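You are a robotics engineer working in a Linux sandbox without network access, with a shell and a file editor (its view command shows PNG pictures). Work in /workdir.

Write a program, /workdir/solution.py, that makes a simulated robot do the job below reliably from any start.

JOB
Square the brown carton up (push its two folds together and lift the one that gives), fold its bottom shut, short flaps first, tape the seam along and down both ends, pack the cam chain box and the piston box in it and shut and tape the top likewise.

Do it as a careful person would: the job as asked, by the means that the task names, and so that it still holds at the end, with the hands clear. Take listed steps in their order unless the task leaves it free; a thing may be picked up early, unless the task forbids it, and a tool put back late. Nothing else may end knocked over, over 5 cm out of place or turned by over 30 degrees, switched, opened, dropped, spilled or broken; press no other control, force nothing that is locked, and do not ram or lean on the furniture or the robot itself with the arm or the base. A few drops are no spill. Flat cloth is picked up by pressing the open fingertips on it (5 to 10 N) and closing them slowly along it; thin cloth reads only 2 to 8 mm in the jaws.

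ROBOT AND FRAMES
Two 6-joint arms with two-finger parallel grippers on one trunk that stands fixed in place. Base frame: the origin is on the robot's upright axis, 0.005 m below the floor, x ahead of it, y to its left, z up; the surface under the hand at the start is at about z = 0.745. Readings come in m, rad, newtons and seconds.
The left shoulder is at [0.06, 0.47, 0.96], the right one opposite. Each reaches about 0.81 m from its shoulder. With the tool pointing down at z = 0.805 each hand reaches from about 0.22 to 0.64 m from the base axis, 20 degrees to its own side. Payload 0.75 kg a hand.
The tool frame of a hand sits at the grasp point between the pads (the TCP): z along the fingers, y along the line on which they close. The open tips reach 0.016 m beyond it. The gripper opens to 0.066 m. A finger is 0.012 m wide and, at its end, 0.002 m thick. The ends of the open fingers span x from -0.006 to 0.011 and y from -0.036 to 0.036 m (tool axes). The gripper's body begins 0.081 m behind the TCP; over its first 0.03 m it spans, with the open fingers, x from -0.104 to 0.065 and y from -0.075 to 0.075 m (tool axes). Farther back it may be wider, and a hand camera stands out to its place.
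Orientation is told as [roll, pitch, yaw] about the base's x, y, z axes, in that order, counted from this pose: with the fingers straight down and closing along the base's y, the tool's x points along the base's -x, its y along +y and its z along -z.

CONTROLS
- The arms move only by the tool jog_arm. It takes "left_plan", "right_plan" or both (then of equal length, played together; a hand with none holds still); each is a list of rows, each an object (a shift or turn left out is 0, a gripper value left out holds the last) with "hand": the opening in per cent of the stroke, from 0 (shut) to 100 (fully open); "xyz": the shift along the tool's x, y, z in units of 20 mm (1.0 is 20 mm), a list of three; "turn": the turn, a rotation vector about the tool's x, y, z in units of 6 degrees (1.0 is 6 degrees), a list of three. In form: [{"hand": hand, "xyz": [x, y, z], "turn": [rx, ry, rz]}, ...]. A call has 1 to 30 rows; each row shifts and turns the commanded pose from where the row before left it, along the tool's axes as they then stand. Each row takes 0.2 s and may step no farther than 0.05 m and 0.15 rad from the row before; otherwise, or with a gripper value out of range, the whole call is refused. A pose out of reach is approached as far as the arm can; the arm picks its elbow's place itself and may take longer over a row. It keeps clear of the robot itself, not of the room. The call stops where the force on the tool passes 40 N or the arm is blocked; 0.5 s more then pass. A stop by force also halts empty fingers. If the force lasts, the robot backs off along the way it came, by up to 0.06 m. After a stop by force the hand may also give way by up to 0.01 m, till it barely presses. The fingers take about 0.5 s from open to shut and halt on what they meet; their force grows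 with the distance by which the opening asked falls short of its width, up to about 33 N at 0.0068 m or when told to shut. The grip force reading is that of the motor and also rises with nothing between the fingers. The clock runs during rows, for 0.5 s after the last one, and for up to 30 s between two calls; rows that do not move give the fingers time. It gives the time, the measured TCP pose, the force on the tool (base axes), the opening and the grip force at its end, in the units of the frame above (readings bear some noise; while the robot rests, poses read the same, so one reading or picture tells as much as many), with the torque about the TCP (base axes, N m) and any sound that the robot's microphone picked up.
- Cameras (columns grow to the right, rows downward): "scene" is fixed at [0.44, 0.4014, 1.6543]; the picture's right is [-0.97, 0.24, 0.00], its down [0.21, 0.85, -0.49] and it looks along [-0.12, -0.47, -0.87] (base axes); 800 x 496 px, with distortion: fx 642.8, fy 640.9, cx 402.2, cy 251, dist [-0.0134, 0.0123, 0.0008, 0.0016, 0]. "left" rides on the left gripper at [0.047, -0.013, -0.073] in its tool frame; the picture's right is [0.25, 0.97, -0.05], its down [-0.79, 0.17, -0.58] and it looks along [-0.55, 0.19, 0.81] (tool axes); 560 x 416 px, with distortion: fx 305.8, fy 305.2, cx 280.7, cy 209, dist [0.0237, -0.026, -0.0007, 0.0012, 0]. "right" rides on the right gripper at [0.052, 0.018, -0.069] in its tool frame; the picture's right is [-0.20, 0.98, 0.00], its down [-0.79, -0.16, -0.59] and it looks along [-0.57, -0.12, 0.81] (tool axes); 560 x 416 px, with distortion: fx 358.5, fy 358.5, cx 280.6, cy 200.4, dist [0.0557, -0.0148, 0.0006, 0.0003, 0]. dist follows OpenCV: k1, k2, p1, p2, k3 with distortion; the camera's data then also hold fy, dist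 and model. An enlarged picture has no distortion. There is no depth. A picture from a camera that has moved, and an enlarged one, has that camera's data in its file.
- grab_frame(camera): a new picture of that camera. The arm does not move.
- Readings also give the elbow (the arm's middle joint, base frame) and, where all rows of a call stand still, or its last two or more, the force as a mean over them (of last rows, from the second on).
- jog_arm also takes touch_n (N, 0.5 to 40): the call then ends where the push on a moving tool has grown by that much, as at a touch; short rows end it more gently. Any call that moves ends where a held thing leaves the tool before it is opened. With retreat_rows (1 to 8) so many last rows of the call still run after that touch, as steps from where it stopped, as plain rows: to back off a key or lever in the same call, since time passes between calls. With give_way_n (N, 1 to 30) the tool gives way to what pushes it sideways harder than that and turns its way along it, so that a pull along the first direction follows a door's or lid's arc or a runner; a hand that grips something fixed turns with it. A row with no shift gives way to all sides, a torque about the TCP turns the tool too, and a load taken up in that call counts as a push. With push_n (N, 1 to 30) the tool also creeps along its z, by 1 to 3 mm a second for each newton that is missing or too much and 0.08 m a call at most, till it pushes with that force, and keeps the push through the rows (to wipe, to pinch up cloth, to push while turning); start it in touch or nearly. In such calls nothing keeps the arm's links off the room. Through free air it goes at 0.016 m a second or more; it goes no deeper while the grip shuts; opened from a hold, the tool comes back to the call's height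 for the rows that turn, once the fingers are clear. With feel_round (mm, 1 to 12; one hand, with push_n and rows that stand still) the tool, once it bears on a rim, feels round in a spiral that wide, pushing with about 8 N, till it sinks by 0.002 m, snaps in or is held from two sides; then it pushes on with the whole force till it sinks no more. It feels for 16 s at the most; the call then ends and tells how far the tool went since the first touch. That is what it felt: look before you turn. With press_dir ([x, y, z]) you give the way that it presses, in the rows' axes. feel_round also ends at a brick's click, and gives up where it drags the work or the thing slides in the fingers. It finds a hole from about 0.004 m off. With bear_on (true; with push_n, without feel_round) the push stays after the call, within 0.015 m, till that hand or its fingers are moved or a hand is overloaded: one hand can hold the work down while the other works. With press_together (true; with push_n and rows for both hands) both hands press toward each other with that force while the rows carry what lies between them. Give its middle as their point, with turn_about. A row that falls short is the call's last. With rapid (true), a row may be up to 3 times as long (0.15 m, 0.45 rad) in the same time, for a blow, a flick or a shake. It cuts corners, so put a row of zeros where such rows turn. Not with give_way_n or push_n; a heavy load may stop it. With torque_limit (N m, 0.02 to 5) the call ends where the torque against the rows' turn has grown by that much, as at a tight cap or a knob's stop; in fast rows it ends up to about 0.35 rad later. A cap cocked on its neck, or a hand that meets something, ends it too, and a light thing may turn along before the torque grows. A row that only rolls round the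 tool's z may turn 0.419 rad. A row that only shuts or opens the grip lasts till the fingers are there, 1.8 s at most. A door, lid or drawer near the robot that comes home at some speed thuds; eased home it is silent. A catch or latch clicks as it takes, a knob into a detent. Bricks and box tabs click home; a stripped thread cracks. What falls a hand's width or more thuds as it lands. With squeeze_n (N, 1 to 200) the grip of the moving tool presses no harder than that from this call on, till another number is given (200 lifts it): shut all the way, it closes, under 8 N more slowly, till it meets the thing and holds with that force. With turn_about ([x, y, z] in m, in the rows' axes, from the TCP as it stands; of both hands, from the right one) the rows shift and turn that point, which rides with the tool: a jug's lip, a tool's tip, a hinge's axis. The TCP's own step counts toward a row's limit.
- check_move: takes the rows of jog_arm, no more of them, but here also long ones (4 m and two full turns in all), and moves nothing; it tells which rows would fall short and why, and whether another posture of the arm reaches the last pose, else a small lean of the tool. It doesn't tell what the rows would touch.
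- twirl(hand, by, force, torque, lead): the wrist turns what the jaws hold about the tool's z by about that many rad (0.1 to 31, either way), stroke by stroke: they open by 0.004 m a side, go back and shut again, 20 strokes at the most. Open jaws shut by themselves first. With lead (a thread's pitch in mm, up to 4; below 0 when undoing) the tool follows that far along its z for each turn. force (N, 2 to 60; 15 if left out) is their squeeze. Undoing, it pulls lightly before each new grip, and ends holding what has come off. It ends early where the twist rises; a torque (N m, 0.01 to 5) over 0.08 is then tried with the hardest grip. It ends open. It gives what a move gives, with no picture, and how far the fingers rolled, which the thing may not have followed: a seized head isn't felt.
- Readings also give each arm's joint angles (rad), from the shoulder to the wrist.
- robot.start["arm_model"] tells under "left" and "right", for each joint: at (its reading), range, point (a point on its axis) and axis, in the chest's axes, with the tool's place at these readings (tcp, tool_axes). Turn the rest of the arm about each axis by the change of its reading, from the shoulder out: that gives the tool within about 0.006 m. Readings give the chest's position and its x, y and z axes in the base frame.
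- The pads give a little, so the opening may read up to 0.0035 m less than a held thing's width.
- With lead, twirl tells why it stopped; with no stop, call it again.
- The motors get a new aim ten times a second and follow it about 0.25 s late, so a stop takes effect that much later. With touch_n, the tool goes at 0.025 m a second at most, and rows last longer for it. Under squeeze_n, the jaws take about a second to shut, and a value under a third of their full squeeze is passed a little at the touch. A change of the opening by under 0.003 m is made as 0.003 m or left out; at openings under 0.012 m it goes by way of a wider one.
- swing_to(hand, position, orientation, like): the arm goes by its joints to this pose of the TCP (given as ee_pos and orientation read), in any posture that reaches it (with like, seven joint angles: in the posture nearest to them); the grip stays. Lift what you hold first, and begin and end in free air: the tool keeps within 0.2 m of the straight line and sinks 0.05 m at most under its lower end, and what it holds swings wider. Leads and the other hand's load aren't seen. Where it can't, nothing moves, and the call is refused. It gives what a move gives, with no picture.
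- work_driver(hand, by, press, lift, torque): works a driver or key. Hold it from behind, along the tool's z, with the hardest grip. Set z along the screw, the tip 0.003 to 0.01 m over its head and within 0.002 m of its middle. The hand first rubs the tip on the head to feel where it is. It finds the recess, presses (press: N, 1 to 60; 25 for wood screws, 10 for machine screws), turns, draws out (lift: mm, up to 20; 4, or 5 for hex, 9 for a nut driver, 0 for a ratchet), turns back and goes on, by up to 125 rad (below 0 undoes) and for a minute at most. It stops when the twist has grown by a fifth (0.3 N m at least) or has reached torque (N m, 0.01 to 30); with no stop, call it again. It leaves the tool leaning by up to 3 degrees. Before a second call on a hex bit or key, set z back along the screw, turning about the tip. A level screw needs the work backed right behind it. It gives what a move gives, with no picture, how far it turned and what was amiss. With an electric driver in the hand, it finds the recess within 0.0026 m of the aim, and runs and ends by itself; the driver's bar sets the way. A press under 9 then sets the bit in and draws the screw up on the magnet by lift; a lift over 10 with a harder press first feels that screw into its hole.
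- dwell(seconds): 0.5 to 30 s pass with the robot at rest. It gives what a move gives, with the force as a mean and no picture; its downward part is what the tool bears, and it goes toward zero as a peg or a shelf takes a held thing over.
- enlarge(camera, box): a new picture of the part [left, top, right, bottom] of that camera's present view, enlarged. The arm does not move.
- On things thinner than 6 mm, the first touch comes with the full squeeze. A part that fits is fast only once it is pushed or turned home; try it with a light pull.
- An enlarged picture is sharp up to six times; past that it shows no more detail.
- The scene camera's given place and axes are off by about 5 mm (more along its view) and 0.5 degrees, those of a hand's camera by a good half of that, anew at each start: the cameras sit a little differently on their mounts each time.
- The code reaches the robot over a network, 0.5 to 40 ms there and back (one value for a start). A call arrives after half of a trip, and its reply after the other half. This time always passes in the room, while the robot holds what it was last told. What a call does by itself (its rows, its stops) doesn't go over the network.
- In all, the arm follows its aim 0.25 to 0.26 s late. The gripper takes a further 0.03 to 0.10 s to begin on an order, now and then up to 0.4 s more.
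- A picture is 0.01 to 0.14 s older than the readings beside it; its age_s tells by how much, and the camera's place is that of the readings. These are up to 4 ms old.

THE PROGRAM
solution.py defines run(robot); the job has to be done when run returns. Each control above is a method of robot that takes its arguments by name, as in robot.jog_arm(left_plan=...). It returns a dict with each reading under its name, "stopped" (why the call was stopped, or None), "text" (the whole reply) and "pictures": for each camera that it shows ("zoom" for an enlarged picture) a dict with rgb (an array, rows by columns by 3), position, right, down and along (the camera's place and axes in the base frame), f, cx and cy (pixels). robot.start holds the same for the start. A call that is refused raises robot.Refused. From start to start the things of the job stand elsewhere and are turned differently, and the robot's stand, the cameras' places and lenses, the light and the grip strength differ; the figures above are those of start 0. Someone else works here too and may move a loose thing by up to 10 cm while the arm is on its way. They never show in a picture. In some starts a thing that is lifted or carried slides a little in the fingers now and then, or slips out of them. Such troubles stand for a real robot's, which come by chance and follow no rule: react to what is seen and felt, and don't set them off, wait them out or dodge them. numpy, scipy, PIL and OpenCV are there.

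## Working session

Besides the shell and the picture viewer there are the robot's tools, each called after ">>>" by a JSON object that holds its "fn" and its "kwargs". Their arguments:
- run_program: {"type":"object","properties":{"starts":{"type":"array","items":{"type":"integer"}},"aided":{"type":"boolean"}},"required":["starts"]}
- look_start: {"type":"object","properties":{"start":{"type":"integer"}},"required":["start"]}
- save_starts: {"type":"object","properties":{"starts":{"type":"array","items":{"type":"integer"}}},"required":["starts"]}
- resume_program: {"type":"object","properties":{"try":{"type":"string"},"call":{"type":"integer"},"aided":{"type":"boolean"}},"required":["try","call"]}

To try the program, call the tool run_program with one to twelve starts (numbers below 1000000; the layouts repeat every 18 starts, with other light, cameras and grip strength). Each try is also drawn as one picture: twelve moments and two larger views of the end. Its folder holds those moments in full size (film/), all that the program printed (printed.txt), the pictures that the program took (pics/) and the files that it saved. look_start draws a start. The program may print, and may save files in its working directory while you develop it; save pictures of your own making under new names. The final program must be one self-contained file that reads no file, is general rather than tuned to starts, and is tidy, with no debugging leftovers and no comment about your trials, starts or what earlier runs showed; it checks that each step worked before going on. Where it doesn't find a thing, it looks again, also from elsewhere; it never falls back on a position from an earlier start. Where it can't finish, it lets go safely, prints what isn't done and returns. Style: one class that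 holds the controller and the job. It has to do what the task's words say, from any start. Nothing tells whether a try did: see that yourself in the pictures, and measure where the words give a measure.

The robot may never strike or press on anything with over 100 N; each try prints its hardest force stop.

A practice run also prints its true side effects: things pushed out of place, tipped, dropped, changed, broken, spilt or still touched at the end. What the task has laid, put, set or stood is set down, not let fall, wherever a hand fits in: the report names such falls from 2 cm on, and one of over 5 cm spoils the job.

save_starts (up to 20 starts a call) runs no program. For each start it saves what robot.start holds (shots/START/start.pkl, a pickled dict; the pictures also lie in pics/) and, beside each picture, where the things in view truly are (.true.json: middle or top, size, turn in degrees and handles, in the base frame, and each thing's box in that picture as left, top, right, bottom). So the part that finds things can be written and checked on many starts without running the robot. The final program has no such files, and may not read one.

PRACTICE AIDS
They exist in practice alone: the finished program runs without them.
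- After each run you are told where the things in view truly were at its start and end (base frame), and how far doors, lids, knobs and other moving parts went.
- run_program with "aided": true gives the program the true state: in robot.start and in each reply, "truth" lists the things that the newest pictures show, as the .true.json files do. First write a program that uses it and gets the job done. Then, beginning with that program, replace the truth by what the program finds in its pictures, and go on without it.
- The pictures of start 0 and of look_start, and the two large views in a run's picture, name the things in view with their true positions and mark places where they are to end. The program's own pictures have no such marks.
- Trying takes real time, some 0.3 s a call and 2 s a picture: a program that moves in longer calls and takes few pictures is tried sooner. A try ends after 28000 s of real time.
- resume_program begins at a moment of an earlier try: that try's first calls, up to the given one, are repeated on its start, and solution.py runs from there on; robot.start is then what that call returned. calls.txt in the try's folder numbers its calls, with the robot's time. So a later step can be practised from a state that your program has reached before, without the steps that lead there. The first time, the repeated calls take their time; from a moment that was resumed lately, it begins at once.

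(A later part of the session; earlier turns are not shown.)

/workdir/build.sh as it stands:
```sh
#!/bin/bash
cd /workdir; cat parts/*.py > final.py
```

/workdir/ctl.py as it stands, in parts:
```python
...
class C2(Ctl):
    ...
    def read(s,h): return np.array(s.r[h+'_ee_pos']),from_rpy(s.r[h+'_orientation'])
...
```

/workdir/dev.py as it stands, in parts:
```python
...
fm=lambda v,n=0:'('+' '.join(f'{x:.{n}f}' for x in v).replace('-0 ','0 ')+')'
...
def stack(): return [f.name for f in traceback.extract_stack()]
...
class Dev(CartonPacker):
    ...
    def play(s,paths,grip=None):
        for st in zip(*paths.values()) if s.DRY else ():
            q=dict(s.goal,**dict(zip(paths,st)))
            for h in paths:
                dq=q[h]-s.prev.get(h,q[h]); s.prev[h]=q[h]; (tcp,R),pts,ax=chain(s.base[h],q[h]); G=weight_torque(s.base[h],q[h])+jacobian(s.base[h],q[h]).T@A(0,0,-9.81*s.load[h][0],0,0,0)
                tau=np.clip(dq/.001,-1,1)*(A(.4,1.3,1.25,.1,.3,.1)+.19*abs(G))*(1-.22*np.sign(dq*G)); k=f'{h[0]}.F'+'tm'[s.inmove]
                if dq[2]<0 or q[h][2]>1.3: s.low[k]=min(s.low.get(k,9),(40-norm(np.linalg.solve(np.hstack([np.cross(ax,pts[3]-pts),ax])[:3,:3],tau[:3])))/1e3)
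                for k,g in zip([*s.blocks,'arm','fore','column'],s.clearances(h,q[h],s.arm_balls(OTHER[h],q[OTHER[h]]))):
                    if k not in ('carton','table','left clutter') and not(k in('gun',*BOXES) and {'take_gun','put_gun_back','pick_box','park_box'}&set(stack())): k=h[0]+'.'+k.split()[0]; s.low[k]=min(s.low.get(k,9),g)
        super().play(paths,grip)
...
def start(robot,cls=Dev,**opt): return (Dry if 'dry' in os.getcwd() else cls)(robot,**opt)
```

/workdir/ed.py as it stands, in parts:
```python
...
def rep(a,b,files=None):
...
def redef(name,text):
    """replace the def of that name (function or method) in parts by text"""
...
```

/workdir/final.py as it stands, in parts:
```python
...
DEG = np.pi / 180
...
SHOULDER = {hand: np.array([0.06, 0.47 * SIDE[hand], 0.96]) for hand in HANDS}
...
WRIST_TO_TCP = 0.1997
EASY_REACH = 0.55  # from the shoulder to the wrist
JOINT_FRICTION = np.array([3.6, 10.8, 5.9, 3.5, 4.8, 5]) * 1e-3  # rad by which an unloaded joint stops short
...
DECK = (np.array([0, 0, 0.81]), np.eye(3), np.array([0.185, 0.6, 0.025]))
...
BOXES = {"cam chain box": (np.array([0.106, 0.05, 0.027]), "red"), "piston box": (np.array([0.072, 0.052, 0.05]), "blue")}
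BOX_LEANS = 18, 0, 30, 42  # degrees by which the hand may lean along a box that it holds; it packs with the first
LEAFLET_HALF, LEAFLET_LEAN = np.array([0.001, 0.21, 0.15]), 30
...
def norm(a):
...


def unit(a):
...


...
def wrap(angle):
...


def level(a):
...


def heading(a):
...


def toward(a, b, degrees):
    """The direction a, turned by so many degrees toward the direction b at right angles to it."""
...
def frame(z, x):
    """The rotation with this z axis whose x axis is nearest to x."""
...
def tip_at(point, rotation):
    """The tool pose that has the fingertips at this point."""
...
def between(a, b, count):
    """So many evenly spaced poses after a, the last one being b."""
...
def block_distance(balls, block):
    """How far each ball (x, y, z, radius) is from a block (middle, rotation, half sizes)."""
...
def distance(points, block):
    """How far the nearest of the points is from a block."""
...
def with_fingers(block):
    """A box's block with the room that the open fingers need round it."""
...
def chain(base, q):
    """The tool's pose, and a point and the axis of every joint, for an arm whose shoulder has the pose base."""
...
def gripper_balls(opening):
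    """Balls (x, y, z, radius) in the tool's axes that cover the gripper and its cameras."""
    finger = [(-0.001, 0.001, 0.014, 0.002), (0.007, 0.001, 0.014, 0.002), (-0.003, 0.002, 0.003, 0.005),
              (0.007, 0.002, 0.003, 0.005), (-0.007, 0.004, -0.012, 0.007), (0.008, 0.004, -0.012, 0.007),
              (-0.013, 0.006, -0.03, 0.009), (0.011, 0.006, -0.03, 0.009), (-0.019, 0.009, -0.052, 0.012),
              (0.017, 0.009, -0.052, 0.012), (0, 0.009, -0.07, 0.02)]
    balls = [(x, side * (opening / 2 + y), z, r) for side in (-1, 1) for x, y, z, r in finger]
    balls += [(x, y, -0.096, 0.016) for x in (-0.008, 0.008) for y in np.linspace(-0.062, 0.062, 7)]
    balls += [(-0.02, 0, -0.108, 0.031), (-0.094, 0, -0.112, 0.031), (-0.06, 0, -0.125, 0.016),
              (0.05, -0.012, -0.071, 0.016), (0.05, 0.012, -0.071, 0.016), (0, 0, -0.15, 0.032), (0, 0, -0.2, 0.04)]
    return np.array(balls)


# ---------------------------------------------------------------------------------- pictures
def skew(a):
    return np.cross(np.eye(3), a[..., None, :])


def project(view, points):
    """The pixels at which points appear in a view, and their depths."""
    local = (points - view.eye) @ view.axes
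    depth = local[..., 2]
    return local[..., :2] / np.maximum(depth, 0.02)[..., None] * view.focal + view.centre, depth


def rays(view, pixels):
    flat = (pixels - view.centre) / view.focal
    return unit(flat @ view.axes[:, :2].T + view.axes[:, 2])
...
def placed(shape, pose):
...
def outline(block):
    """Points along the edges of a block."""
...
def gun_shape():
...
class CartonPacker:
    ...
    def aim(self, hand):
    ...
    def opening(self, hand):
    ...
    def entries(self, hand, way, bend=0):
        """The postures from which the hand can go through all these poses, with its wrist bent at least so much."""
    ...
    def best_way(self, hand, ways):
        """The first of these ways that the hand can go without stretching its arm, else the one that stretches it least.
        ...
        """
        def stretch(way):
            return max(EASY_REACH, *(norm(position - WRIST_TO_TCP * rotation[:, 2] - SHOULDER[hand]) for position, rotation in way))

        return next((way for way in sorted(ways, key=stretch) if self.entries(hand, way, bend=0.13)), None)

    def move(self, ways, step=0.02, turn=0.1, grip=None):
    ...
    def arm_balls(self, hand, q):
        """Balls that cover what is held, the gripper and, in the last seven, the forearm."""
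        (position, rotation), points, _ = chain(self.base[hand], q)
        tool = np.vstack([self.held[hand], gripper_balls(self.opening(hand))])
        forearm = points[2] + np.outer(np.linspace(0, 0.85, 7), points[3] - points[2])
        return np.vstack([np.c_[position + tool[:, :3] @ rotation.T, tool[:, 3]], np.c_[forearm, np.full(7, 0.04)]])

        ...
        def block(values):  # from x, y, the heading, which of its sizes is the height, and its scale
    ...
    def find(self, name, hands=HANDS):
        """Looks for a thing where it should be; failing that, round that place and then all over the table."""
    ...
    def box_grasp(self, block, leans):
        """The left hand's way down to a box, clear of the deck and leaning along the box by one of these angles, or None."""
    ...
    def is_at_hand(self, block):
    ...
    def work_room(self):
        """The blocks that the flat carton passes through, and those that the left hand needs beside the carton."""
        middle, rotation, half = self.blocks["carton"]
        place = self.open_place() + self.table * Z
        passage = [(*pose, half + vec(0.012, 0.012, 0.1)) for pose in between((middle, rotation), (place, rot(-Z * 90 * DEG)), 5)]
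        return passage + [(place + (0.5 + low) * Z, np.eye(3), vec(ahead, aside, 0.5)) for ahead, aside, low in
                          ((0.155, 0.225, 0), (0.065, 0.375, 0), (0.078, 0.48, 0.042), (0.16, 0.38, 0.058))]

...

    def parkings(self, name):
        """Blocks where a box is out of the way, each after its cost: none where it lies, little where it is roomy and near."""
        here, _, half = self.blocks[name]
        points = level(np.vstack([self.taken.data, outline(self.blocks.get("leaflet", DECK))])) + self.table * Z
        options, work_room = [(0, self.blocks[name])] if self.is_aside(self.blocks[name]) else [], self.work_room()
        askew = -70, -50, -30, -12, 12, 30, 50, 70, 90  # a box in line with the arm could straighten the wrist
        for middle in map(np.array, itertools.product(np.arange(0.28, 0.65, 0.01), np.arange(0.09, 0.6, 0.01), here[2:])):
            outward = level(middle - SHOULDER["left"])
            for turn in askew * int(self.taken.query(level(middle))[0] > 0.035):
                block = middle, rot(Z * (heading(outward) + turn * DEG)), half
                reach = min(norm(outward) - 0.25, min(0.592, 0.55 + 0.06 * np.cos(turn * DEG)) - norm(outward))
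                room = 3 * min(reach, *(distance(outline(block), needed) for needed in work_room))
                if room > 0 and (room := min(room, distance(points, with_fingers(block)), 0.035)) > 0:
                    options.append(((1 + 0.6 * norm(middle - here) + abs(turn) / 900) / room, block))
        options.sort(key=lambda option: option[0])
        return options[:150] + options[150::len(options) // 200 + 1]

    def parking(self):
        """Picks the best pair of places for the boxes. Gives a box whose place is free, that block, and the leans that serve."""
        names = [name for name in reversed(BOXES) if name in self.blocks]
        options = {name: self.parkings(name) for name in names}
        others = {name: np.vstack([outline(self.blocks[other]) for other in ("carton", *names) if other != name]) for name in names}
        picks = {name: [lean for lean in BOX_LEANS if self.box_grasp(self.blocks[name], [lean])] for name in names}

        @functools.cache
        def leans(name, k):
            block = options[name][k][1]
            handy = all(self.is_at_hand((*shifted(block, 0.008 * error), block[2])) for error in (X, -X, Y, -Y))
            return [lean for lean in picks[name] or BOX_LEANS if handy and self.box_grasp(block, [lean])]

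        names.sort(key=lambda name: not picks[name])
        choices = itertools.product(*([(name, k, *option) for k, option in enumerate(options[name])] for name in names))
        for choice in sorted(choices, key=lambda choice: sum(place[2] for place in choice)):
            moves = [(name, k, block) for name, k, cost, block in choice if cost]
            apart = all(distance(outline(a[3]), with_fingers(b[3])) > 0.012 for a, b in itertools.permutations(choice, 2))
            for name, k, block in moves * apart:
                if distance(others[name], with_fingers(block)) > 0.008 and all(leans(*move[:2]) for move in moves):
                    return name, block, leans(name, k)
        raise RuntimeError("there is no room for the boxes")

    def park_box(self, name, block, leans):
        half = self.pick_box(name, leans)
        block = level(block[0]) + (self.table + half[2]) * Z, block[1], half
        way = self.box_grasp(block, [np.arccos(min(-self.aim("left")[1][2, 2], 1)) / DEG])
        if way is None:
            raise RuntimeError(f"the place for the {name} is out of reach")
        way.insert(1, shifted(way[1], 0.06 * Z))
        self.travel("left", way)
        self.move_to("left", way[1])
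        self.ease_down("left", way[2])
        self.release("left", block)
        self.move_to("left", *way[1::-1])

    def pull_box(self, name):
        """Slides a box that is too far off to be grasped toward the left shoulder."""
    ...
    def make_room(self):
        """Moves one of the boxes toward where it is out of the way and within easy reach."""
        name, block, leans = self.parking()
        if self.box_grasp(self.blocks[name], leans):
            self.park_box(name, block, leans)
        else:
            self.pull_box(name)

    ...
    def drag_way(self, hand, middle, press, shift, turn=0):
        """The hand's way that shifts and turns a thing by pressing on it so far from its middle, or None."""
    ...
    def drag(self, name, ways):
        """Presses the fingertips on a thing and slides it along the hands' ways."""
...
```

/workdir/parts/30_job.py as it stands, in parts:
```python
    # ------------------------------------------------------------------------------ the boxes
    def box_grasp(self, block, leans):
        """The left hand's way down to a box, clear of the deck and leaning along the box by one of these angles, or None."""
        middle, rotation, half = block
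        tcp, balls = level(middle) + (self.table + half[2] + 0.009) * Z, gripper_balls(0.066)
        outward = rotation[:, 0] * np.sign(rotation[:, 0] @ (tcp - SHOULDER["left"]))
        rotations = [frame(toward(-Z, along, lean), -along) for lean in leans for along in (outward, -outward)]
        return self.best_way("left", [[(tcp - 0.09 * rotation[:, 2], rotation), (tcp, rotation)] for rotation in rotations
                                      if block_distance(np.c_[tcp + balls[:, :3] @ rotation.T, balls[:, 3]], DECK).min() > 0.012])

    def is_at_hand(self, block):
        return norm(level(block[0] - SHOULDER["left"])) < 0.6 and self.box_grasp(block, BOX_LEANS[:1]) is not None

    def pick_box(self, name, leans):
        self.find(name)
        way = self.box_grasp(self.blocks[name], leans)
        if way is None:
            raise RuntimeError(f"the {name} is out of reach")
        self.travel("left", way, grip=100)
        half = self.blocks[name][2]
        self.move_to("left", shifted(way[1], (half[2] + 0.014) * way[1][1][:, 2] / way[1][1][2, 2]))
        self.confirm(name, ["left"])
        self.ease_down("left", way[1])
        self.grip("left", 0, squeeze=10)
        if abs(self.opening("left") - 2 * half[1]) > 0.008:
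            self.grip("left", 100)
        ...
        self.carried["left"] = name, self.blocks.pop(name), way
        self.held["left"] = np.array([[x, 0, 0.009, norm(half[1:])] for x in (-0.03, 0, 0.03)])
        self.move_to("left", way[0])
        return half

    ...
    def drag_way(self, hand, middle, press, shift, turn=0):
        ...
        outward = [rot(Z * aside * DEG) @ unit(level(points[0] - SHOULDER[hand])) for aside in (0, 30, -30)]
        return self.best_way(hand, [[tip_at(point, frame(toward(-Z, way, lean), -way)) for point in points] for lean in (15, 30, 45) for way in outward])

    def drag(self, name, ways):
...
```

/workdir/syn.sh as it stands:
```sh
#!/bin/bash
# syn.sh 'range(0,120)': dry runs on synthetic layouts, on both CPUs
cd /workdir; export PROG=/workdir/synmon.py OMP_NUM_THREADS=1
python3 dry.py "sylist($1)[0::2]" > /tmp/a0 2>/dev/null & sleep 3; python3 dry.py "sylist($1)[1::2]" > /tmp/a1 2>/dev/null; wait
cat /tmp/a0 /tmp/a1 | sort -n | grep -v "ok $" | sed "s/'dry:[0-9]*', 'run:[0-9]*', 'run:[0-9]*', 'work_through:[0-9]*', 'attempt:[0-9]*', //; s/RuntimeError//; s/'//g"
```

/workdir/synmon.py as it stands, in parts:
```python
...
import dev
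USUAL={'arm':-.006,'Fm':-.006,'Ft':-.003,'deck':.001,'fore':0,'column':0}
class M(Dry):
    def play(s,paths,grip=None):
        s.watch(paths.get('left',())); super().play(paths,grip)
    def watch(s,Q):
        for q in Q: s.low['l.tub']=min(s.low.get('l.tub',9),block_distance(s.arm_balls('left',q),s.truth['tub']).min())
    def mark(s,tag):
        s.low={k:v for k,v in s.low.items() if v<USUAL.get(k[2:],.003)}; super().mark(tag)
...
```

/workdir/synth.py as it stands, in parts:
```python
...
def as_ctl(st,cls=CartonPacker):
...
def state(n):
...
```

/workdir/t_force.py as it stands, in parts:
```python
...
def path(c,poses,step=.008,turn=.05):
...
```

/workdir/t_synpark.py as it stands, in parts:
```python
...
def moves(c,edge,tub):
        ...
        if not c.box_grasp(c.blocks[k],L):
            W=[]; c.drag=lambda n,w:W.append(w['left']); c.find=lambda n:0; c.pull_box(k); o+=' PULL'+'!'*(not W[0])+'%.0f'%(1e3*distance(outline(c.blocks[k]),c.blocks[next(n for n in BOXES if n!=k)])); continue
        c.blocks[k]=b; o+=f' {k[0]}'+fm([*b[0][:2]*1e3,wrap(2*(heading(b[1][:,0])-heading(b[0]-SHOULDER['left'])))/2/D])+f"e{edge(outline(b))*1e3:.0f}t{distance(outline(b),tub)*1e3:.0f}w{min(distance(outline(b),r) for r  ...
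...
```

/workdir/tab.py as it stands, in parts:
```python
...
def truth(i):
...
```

View /tmp/m.png

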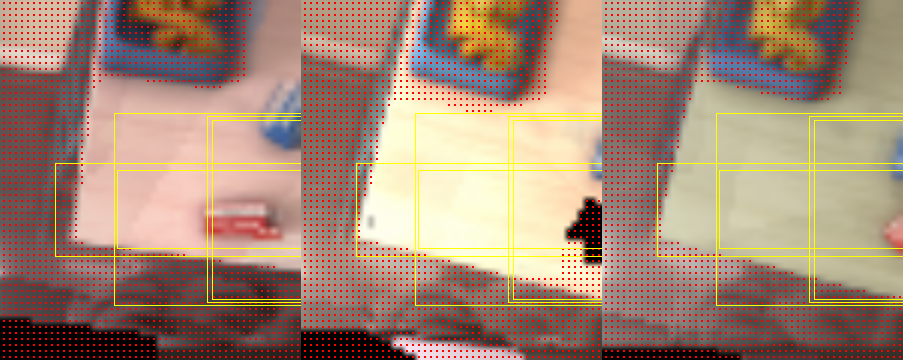

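```bash
cd /workdir && export OMP_NUM_THREADS=1; (python3 t_synpark.py 0 160 4 > /tmp/p0 2>&1 & sleep 2; python3 t_synpark.py 2 160 4 > /tmp/p1 2>&1; wait; cat /tmp/p0 /tmp/p1 | wc -l; cat /tmp/p0 /tmp/p1 | sort -n | grep -E "NOROOM|PULL|w[0-3] |Err|e-|t[0-9]w"| cut -c1-150)
```

```text
80
4 (318 398 -13) (395 -75) c(370 330 30)e8t150w1 PULL193 p(510 300 -70)e10t32w8 7s
8 (96 566 5) (370 -38) p(590 300 12)e278t69w23 PULL296 PULL309 PULL323 PULL336 25s
18 (156 593 3) (395 38) p(610 300 12)e285t77w19 PULL292 PULL306 PULL313 PULL323 28s
28 (253 475 -11) (375 -75) NOROOM 4s
34 (26 540 15) (385 -75) p(540 340 12)e289t80w12 PULL261 PULL276 PULL293 PULL312 29s
38 (254 454 0) (395 -75) p(520 180 30)e227t42w3 c(380 350 12)e69t93w15 10s
40 (241 402 -7) (385 -75) c(420 330 12)e23t34w1 PULL220 p(280 290 -50)e22t192w1 8s
42 (293 428 -8) (385 -75) p(490 310 -70)e49t32w1 c(360 350 12)e23t144w15 7s
46 (423 616 -12) (395 -64) c(530 270 12)e124t93w13 PULL17 p(540 360 12)e128t71w19 22s
56 (339 376 -7) (395 -75) PULL!69 p(520 200 30)e124t36w8 PULL123 c(520 290 12)e37t31w4 11s
68 (164 469 0) (375 -75) p(560 170 -30)e258t50w8 PULL258 PULL259 PULL254 PULL269 22s
84 (219 471 -7) (380 -75) NOROOM 4s
106 (469 662 -14) (395 43) c(530 380 12)e72t100w15 PULL62 p(610 290 12)e190t87w19 28s
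110 (335 485 -13) (385 -75) c(400 350 12)e38t126w15 PULL191 p(510 370 12)e39t37w11 18s
116 (109 330 10) (395 -75) p(280 190 -30)e118t103w1 c(300 300 -50)e7t62w1 5s
124 (239 399 -9) (395 -75) c(300 310 -70)e24t171w7 PULL198 p(280 200 -50)e43t177w5 10s
126 (2 595 15) (395 44) p(640 480 12)e248t69w61 PULL403 PULL412 PULL423 PULL434 40s
128 (272 565 -5) (385 -55) c(350 370 12)e40t127w15 PULL176 p(400 470 -12)e54t100w12 28s
144 (383 608 -9) (395 -6) c(530 270 12)e143t84w13 PULL-6 18s
```

```bash
cd /workdir && cat > /tmp/e3.py <<'E'
import sys; sys.path.insert(0,'/workdir')
from ed import *
redef('pull_box','''
    def slide_box(self, name):
        """Slides a box that cannot be grasped where it lies to a free place where it can."""
        middle, rotation, half = self.blocks[name]
        points = np.vstack([self.taken.data + self.table * Z, self.beside(name)])

        def merit(shift):
            handy = self.is_at_hand((middle + shift - 0.03 * unit(shift), rotation, half))
            return handy + min(distance(points, with_fingers((middle + shift, rotation, half))), 0.02) - 0.05 * norm(shift)

        shift = max((length * toward(X, Y, angle) for length in (0.05, 0.08, 0.11, 0.15) for angle in range(0, 360, 20)), key=merit)
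        self.drag(name, {"left": self.drag_way("left", middle, half[2] * Z - 0.01 * unit(shift), shift)})
        self.blocks[name] = middle + shift, rotation, half
        self.find(name)
''')
rep('self.pull_box(name)','self.slide_box(name)')
rep('''        others = {name: np.vstack([outline(self.blocks[other]) for other in ("carton", *names) if other != name]) for name in names}
''','''        others = {name: self.beside(name) for name in names}
''')
rep('''    def parkings(self, name):''','''    def beside(self, name):
        """Points along the edges of the carton and of the other box."""
        return np.vstack([outline(block) for other, block in self.blocks.items() if other in ("carton", *BOXES) and other != name])

    def parkings(self, name):''')
rep('[np.arccos(min(-self.aim("left")[1][2, 2], 1)) / DEG]','[-np.arcsin(self.aim("left")[1][2, 0]) / DEG]')
rep('BOX_LEANS = 18, 0, 30, 42 ','BOX_LEANS = 18, 0, -18, 30, 42 ')
rep('(0.078, 0.48, 0.042), (0.16, 0.38, 0.058))]','(0.078, 0.385, 0.042), (0.078, 0.48, 0.053), (0.16, 0.38, 0.062))]')
rep('c.pull_box','c.slide_box',['/workdir/t_synpark.py'])
E
python3 /tmp/e3.py; ./build.sh; cat > /tmp/q.py <<'E'
import sys; sys.path.insert(0,'/workdir')
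from t_synpark import *
for n in eval(sys.argv[1]):
    c=as_ctl(state(n)); O,R=c.truth['table']; o=''
    for k in BOXES:
        b=c.blocks[k]; o+=fm([*b[0][:2]*1e3,wrap(2*heading(b[1][:,0]))/2/D])+str([l for l in BOX_LEANS if c.box_grasp(b,[l])])
    print(n,o,moves(c,lambda P:(((P-O)@R)[:,:2]*(1,-1)).min(),c.truth['tub']),flush=True)
E
export OMP_NUM_THREADS=1; (python3 /tmp/q.py 8,18,28,34,56,46 > /tmp/p0 2>&1 & sleep 2; python3 /tmp/q.py 68,84,126,144,4,40,42 > /tmp/p1 2>&1; wait; cat /tmp/p0 /tmp/p1)
```

```text
8 (254 185 -82)[](362 210 -62)[18, 0, -18, 30, 42] (370 -38) p(510 240 12)e326t117w12 PULL144 c(610 290 -12)e271t62w42 25s
18 (256 216 88)[](491 307 -16)[18, 0, -18, 42] (395 38) p(560 300 12)e282t73w12 PULL189 c(330 460 12)e110t52w18 27s
28 (375 159 -17)[18, 0, -18, 30, 42](442 67 60)[18, 0, -18, 30, 42] (375 -75) p(440 350 12)e59t30w3 c(330 340 30)e42t117w14 12s
34 (203 263 18)[](415 295 22)[18, 0, -18, 30, 42] (385 -75) p(520 340 -12)e276t68w12 PULL153 c(280 260 -50)e133t104w13 23s
56 (384 -62 27)[](606 -51 -61)[] (395 -75) PULL!175 PULL!225 PULL!274 PULL!324 PULL!374 17s
46 (514 305 -12)[18, 0, -18, 30, 42](638 167 71)[] (395 -64) c(520 320 -12)e99t79w13 PULL34 18s
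68 (254 63 -90)[](490 132 -68)[18, 0, -18, 30, 42] (375 -75) p(560 170 -30)e258t50w10 PULL172 c(330 350 12)e85t52w15 18s
84 (335 55 -49)[18, 0, -18, 30, 42](432 76 -59)[18, 0, -18, 30, 42] (380 -75) p(410 350 12)e71t34w3 c(300 340 30)e40t122w15 11s
126 (188 281 -6)[](389 374 -84)[18, 0, -18, 30, 42] (395 44) p(530 410 12)e282t74w12 PULL191 c(640 490 -12)e220t57w68 26s
144 (475 270 -10)[18, 0, -18, 30, 42](634 256 78)[] (395 -6) c(510 390 -12)e101t59w13 PULL38 20s
4 (359 27 -13)[18, 0, -18, 30, 42](551 -29 67)[] (395 -75) c(370 330 30)e8t150w1 PULL199 p(510 300 -70)e10t32w11 10s
40 (343 -29 32)[18, 0, -18, 30, 42](478 -25 10)[] (385 -75) c(280 220 -50)e34t187w7 PULL143 p(310 350 -70)e7t173w2 10s
42 (386 50 -68)[18, 0, -18, 30, 42](532 24 -69)[18, -18, 30, 42] (385 -75) p(490 340 12)e31t30w3 c(360 350 12)e23t144w16 9s
```

```bash
cd /workdir && python3 - <<'E'
from ed import *
rep("{'take_gun','put_gun_back','pick_box','park_box'}","{'take_gun','put_gun_back','pick_box','park_box','slide_box','open_folds'}")
s=open('synmon.py').read()
s=s.replace("s.watch(paths.get('left',())); super()","s.watch(paths.get('left',())); s.watch2(paths); super()").replace("    def mark(","""    def watch2(s,paths):
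        st=stack()
        if 'open_folds' in st:
            P=placed(gun_shape(),s.gun_home)[0][::3,0]
            for q in paths.get('right',()): b=s.arm_balls('right',q); s.low['r.gunshape']=min(s.low.get('r.gunshape',9),(norm(b[:,None,:3]-P)-b[:,3:]).min())
        for q in paths.get('left',()) if {'open_folds','make_room','pick_box'}&set(st) else ():
            for k in BOXES:
                if k in s.blocks and (k!=s.target or 'open_folds' in st): s.low['l.other']=min(s.low.get('l.other',9),block_distance(s.arm_balls('left',q)[len(s.held['left']):],s.blocks[k]).min())
    target=None
    def pick_box(s,n,*a): s.target=n; return super().pick_box(n,*a)
    def slide_box(s,n): s.target=n; s.low['l.SLIDE']=0; return super().slide_box(n)
    def mark(""")
open('synmon.py','w').write(s)
E
./syn.sh 'range(90)' > /tmp/syn1.txt; cut -c1-200 /tmp/syn1.txt
```

```text
Still running in the background as job /tmp/bash_jobs.1000/784cec5655e7 (pid 23468).
```

```bash
sleep 60; cd /workdir; wc -l /tmp/a0 /tmp/a1; cut -c1-200 /tmp/syn1.txt
```

```text
  36 /tmp/a0
  37 /tmp/a1
  73 total
```

```bash
cd /workdir; while [ ! -e /tmp/bash_jobs.1000/784cec5655e7/rc ]; do sleep 5; done; cut -c1-200 /tmp/syn1.txt
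```

```text
0 ok side  r.gun:-1;up2  r.gun:-2;packC  l.Fm:-8
1 ok side  l.tub:-9;up2  l.tub:3;packC  l.deck:-14 l.Fm:-7;short2  r.Ft:-5
2 ok open_folds  l.tub:-2;take_gun  r.right:-49;tape_seam  r.right:-11;put_gun_back  r.right:-53;side  l.tub:-1;short2  r.Ft:-7;take_gun  r.right:-49;tape_seam  r.right:-12;put_gun_back  r.right:-53
4 ok setting  l.SLIDE:0 l.Ft:-6;take_gun  r.right:-73;put_gun_back  r.right:-80;take_gun  r.right:-73;put_gun_back  r.right:-80
5 ok take_gun  r.right:2;put_gun_back  r.right:-1;up2  r.deck:-2 l.deck:-2;take_gun  r.right:2;tape_seam  r.leaflet:-4;put_gun_back  r.right:-1
7 ok take_gun  r.right:-18;put_gun_back  r.right:-21;up2  r.deck:-1 l.deck:-1;take_gun  r.right:-18;tape_seam  r.leaflet:-16;put_gun_back  r.right:-21
8 ok setting  l.SLIDE:0 l.deck:-6
10 ok take_gun  r.right:-80;tape_seam  r.right:-19;put_gun_back  r.right:-100;take_gun  r.right:-80;put_gun_back  r.right:-100
11 ok side  l.tub:-8
12 ok up1  l.tub:-4
14 ok take_gun  r.right:-51;tape_seam  r.right:-15;put_gun_back  r.right:-57;take_gun  r.right:-51;put_gun_back  r.right:-57
16 ok side  r.gun:-1;up2  r.gun:-2
17 ok take_gun  r.right:-9;put_gun_back  r.right:-12;take_gun  r.right:-9;put_gun_back  r.right:-12
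18 ok setting  l.SLIDE:0 l.deck:-7;side  r.gun:1
19 ok side  l.tub:-10;up2  l.tub:1;packC  l.Fm:-8
20 ok side  r.gun:-2
22 ok side  r.gun:2
24 ok take_gun  r.right:-5;put_gun_back  r.right:-4;packC  l.Fm:-8;take_gun  r.right:-5;put_gun_back  r.right:-4
25 ok packC  l.Fm:-7
26 ok side  r.gun:-1
28 ok setting  l.tub:1;open_folds  l.tub:2;take_gun  r.right:-6;put_gun_back  r.right:-6;side  l.tub:-0;take_gun  r.right:-6;put_gun_back  r.right:-6
29 ok side  l.tub:-9;up2  l.tub:1
30 ok side  r.gun:-1;short2  r.Ft:-7
31 ok setting  l.Ft:-23;take_gun  r.right:-26;put_gun_back  r.right:-29;packC  l.Fm:-8;take_gun  r.right:-26;put_gun_back  r.right:-29
32 ok side  l.tub:-1
34 ok setting  l.SLIDE:0 l.deck:-19
35 ok take_gun  r.right:-5;put_gun_back  r.right:-15;take_gun  r.right:-5;put_gun_back  r.right:-15
36 ok open_folds  l.tub:-2;take_gun  r.right:-65;tape_seam  r.right:-13;put_gun_back  r.right:-79;side  l.tub:-1;packC  l.Fm:-8;take_gun  r.right:-65;tape_seam  r.right:-15;put_gun_back  r.right:-79
37 ok packC  l.Fm:-7
38 ok setting  l.tub:-8;take_gun  r.right:-38;put_gun_back  r.right:-42;packP  l.tub:-2;take_gun  r.right:-38;put_gun_back  r.right:-42
40 ok setting  l.SLIDE:0;open_folds  l.tub:2;take_gun  r.right:-80;put_gun_back  r.right:-97;side  l.tub:-1;take_gun  r.right:-80;put_gun_back  r.right:-97
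41 ok take_gun  r.right:-6;put_gun_back  r.right:-8;up2  r.gun:0;take_gun  r.right:-6;put_gun_back  r.right:-8
42 ok setting  l.tub:3;take_gun  r.right:-80;put_gun_back  r.right:-100;take_gun  r.right:-80;put_gun_back  r.right:-100
43 ok packC  l.Fm:-8
45 ok take_gun  r.right:-13;put_gun_back  r.right:-16;take_gun  r.right:-13;put_gun_back  r.right:-16
46 ok setting  l.SLIDE:0;take_gun  r.right:-15;put_gun_back  r.right:-18;take_gun  r.right:-15;put_gun_back  r.right:-18
48 ok packC  l.Fm:-8
49 ok take_gun  r.right:-8;put_gun_back  r.right:-11;packC  l.Fm:-7;take_gun  r.right:-8;put_gun_back  r.right:-11
50 ok take_gun  r.right:-9;put_gun_back  r.right:-13;up2  r.deck:-1 l.deck:-1;take_gun  r.right:-9;put_gun_back  r.right:-13
51 ok take_gun  r.right:-38;tape_seam  r.right:-4;put_gun_back  r.right:-42;take_gun  r.right:-38;tape_seam  r.right:0;put_gun_back  r.right:-42
53 ok up1  l.tub:-8;side  l.tub:-10;up2  l.tub:0;short2  r.Ft:-5
54 ok side  r.gun:-2;up2  r.gun:1
56 FAILED (the piston box is out of reach) [make_room:1357, slide_box:21, slide_box:21, slide_box:21, slide_box:21, slide_box:21, slide_box:21, slide_box:21, slide_box:21, slide_box:21, slide_box:21, 
57 ok take_gun  r.right:-70;tape_seam  r.right:-20;put_gun_back  r.right:-74;take_gun  r.right:-70;put_gun_back  r.right:-74
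58 ok open_folds  l.tub:-8;square  l.tub:-1;up1  l.tub:-6;side  r.gun:1;packC  nolook.l:0
59 ok take_gun  r.right:-33;tape_seam  r.right:2;put_gun_back  r.right:-37;take_gun  r.right:-33;put_gun_back  r.right:-37
60 ok packC  l.Fm:-8
61 ok side  l.tub:-9;packC  l.Fm:-7
62 ok open_folds  l.tub:-2;take_gun  r.right:-47;tape_seam  r.right:-13;put_gun_back  r.right:-52;side  l.tub:-1;take_gun  r.right:-47;put_gun_back  r.right:-52
64 ok side  r.gun:-1;up2  r.gun:-2
65 ok placing  l.cam:-10;side  l.tub:-10;up2  l.tub:1
66 ok side  r.gun:-2;up2  r.gun:-2;tape_seam  r.deck:-0
67 ok packC  l.Fm:-8
68 ok setting  l.SLIDE:0;take_gun  r.right:-18;put_gun_back  r.right:-17;side  l.tub:1;take_gun  r.right:-18;put_gun_back  r.right:-17
69 ok setting  l.tub:-2;open_folds  l.tub:-1;take_gun  r.right:-30;put_gun_back  r.right:-45;side  l.tub:-1;take_gun  r.right:-30;put_gun_back  r.right:-45
71 ok side  l.tub:-2
72 ok packC  l.Fm:-8
73 ok packC  l.Fm:-7
74 ok setting  l.tub:2;take_gun  r.right:-80;put_gun_back  r.right:-100;take_gun  r.right:-80;put_gun_back  r.right:-100
75 FAILED (the right hand has no way to [ 0.67 -0.5   0.85]) [shut_and_tape:1776, take_gun:1649, travel:784]
76 ok placing  l.deck:-2;take_gun  r.right:-80;tape_seam  r.right:-5;put_gun_back  r.deck:-32 r.right:-90;side  l.tub:1;take_gun  r.right:-80;put_gun_back  r.deck:-32 r.right:-90
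77 ok setting  l.SLIDE:0;setting  l.tub:-0;take_gun  r.right:-43;tape_seam  r.right:-0;put_gun_back  r.right:-52;take_gun  r.right:-43;put_gun_back  r.right:-52
78 ok side  l.tub:-9
79 ok setting  l.SLIDE:0;packC  l.Fm:-8
80 ok side  r.gun:-2;up2  r.gun:-1
82 ok side  r.gun:-1;up2  r.gun:-0
84 ok setting  l.tub:3;open_folds  l.tub:-2;take_gun  r.right:-54;put_gun_back  r.right:-59;side  l.tub:-1;take_gun  r.right:-54;put_gun_back  r.right:-59
85 FAILED (the right hand has no way to [ 0.67 -0.48  0.84]) [shut_and_tape:1776, take_gun:1649, travel:784]
88 ok take_gun  r.right:-20;put_gun_back  r.right:-38;side  l.tub:-10;up2  l.tub:1;take_gun  r.right:-20;put_gun_back  r.right:-38
89 ok take_gun  r.right:-19;put_gun_back  r.right:-27;take_gun  r.right:-19;put_gun_back  r.right:-27
```

```bash
cd /workdir && cat > /tmp/e4.py <<'E'
import sys; sys.path.insert(0,'/workdir')
from ed import *
rep('''    return np.array(balls)
''','''    return np.array(balls)


def swept(balls, poses):
    """Balls that are given in the tool's axes, at each of these poses of the tool."""
    return np.vstack([np.c_[position + balls[:, :3] @ rotation.T, balls[:, 3]] for position, rotation in poses])


def box_balls(half):
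    """Balls in the tool's axes that cover a box in the jaws."""
    return np.array([[x, 0, 0.009, norm(half[1:])] for x in (-0.03, 0, 0.03)])


def stretch(hand, way):
    """How far the wrist gets from the shoulder along a way."""
    return max(norm(position - WRIST_TO_TCP * rotation[:, 2] - SHOULDER[hand]) for position, rotation in way)
''')
rep('np.array([[x, 0, 0.009, norm(half[1:])] for x in (-0.03, 0, 0.03)])','box_balls(half)',['/workdir/parts/30_job.py'])
rep('''        def stretch(way):
            return max(EASY_REACH, *(norm(position - WRIST_TO_TCP * rotation[:, 2] - SHOULDER[hand]) for position, rotation in way))

        return next((way for way in sorted(ways, key=stretch) if self.entries(hand, way, bend=0.13)), None)
''','''        ways = sorted(ways, key=lambda way: max(stretch(hand, way), EASY_REACH))
        return next((way for way in ways if self.entries(hand, way, bend=0.13)), None)
''')
rep('''        (position, rotation), points, _ = chain(self.base[hand], q)
        tool = np.vstack([self.held[hand], gripper_balls(self.opening(hand))])
''','''        pose, points, _ = chain(self.base[hand], q)
        tool = np.vstack([self.held[hand], gripper_balls(self.opening(hand))])
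''')
rep('np.c_[position + tool[:, :3] @ rotation.T, tool[:, 3]], np.c_[forearm','swept(tool, [pose]), np.c_[forearm')
redef('box_grasp','''
    def box_grasp(self, block, leans):
        """The left hand's way down to a box, clear of the deck and leaning along the box by one of these angles, or None."""
        middle, rotation, half = block
        tcp, balls = level(middle) + (self.table + half[2] + 0.009) * Z, np.vstack([box_balls(half), gripper_balls(0.066)])
        outward = rotation[:, 0] * np.sign(rotation[:, 0] @ (tcp - SHOULDER["left"]))
        rotations = [frame(toward(-Z, along, lean), -along) for lean in leans for along in (outward, -outward)]
        ways = [[(tcp - 0.09 * rotation[:, 2], rotation), (tcp, rotation)] for rotation in rotations]
        return self.best_way("left", [way for way in ways if stretch("left", way) < FULL_REACH
                                      and block_distance(swept(balls, between(*way, 4)), DECK).min() > 0.012])
''')
rep('EASY_REACH = 0.55  # from the shoulder to the wrist','EASY_REACH, FULL_REACH = 0.55, 0.585  # from the shoulder to the wrist')
rep('''        return self.best_way(hand, [[tip_at(point, frame(toward(-Z, way, lean), -way)) for point in points] for lean in (15, 30, 45) for way in outward])
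''','''        ways = [[tip_at(point, frame(toward(-Z, way, lean), -way)) for point in points] for lean in (15, 30, 45) for way in outward]
        boxes = [block for name, block in self.blocks.items() if name in BOXES and block[0] is not middle]
        clear = [way for way in ways if all(block_distance(swept(gripper_balls(0), way), box).min() > 0.003 for box in boxes)]
        return self.best_way(hand, clear) or self.best_way(hand, ways)
''')
E
python3 /tmp/e4.py; ./build.sh; sed -i "s/'column':0}/'column':0,'right':-1,'gun':-.003}/; s/'Fm':-.006/'Fm':-.009/" synmon.py; export OMP_NUM_THREADS=1; python3 /tmp/q.py 1,31,65,8,18,38,58; ./syn.sh '[1,31,65,8,18,38]' | cut -c1-200
```

```text
1 (222 224 13)[](403 217 -71)[18, 0, -18, 30, 42] (395 -75) p(530 220 12)e275t66w12 PULL129 c(280 220 -30)e91t142w13 23s
31 (491 242 16)[18, 0, -18, 30, 42](560 168 56)[] (395 -75) c(530 300 12)e116t50w14 PULL31 17s
65 (329 115 -48)[18, 0, -18, 42](481 223 -18)[18, 0, -18, 30, 42] (395 -75) p(530 220 -12)e275t67w12 c(280 220 -30)e80t141w13 13s
8 (254 185 -82)[](362 210 -62)[18, 0, -18, 30, 42] (370 -38) p(510 240 12)e326t117w12 PULL144 c(610 290 -12)e271t62w42 25s
18 (256 216 88)[](491 307 -16)[18, 0, -18, 42] (395 38) p(560 300 12)e282t73w12 PULL189 c(330 460 12)e110t52w18 26s
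38 (380 43 27)[18, 0, -18, 30, 42](555 130 -36)[18, 30] (395 -75) p(470 340 12)e86t21w3 c(360 350 12)e48t113w16 12s
58 (314 266 -77)[18, 0, -18, 30, 42](462 271 -80)[18, 0, -18, 30, 42] (395 54) p(530 320 12)e279t71w12 c(290 350 -70)e124t78w8 15s
1 ok setting  l.SLIDE:0 l.deck:-11;side  l.tub:-9;up2  l.tub:3
8 ok setting  l.SLIDE:0 l.deck:-6
18 ok setting  l.SLIDE:0 l.deck:-7
31 ok setting  l.SLIDE:0
38 ok setting  l.tub:-8;packP  l.tub:-2
65 ok side  l.tub:-10;up2  l.tub:1
```

```bash
cd /workdir && cat > /tmp/e5.py <<'E'
import sys; sys.path.insert(0,'/workdir')
from ed import *
rep('''for lean in (15, 30, 45) for way in outward]
        boxes = [block for name, block in self.blocks.items() if name in BOXES and block[0] is not middle]
        clear = [way for way in ways if all(block_distance(swept(gripper_balls(0), way), box).min() > 0.003 for box in boxes)]
''','''for lean in (15, 30, 45, -10) for way in outward]
        near = [block for name, block in self.blocks.items() if name in ("deck", *BOXES) and block[0] is not middle]
        clear = [way for way in ways if all(block_distance(swept(gripper_balls(0), way), block).min() > 0.003 for block in near)]
''')
rep('reach = min(norm(outward) - 0.25, min(','reach = min(middle[0] - 0.276, norm(outward) - 0.25, min(')
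E
python3 /tmp/e5.py; ./build.sh; ./syn.sh '[1,8,18,76]' | cut -c1-200
cat > solution.py <<'E'
import sys; sys.path.insert(0,'/workdir')
from dev import *
class T(Dev):
    def take_stock(s,*a):
        super().take_stock(*a); L=s.start%18
        final.FULL_REACH=.555 if L==3 else .585; final.BOX_LEANS=(18,0,-18) if L in(1,17) else (18,0,-18,30,42)
        if L==2: s.taken=KDTree(np.vstack([s.taken.data,[(x,y,0) for x in np.arange(.2,.7,.01) for y in np.arange(.31,.7,.01)]]))
def run(robot):
    L=int(os.getcwd().split('start')[-1])%18
    start(robot,T,giveup=5,verbose=('slide_box',),stop='open_folds' if L in(1,3,17) else None).run()
E
```

```text
1 ok setting  l.SLIDE:0 l.deck:-6;side  l.tub:-9;up2  l.tub:3
8 ok setting  l.SLIDE:0
18 ok setting  l.SLIDE:0
76 ok put_gun_back  r.deck:-32;side  l.tub:1;put_gun_back  r.deck:-32
```

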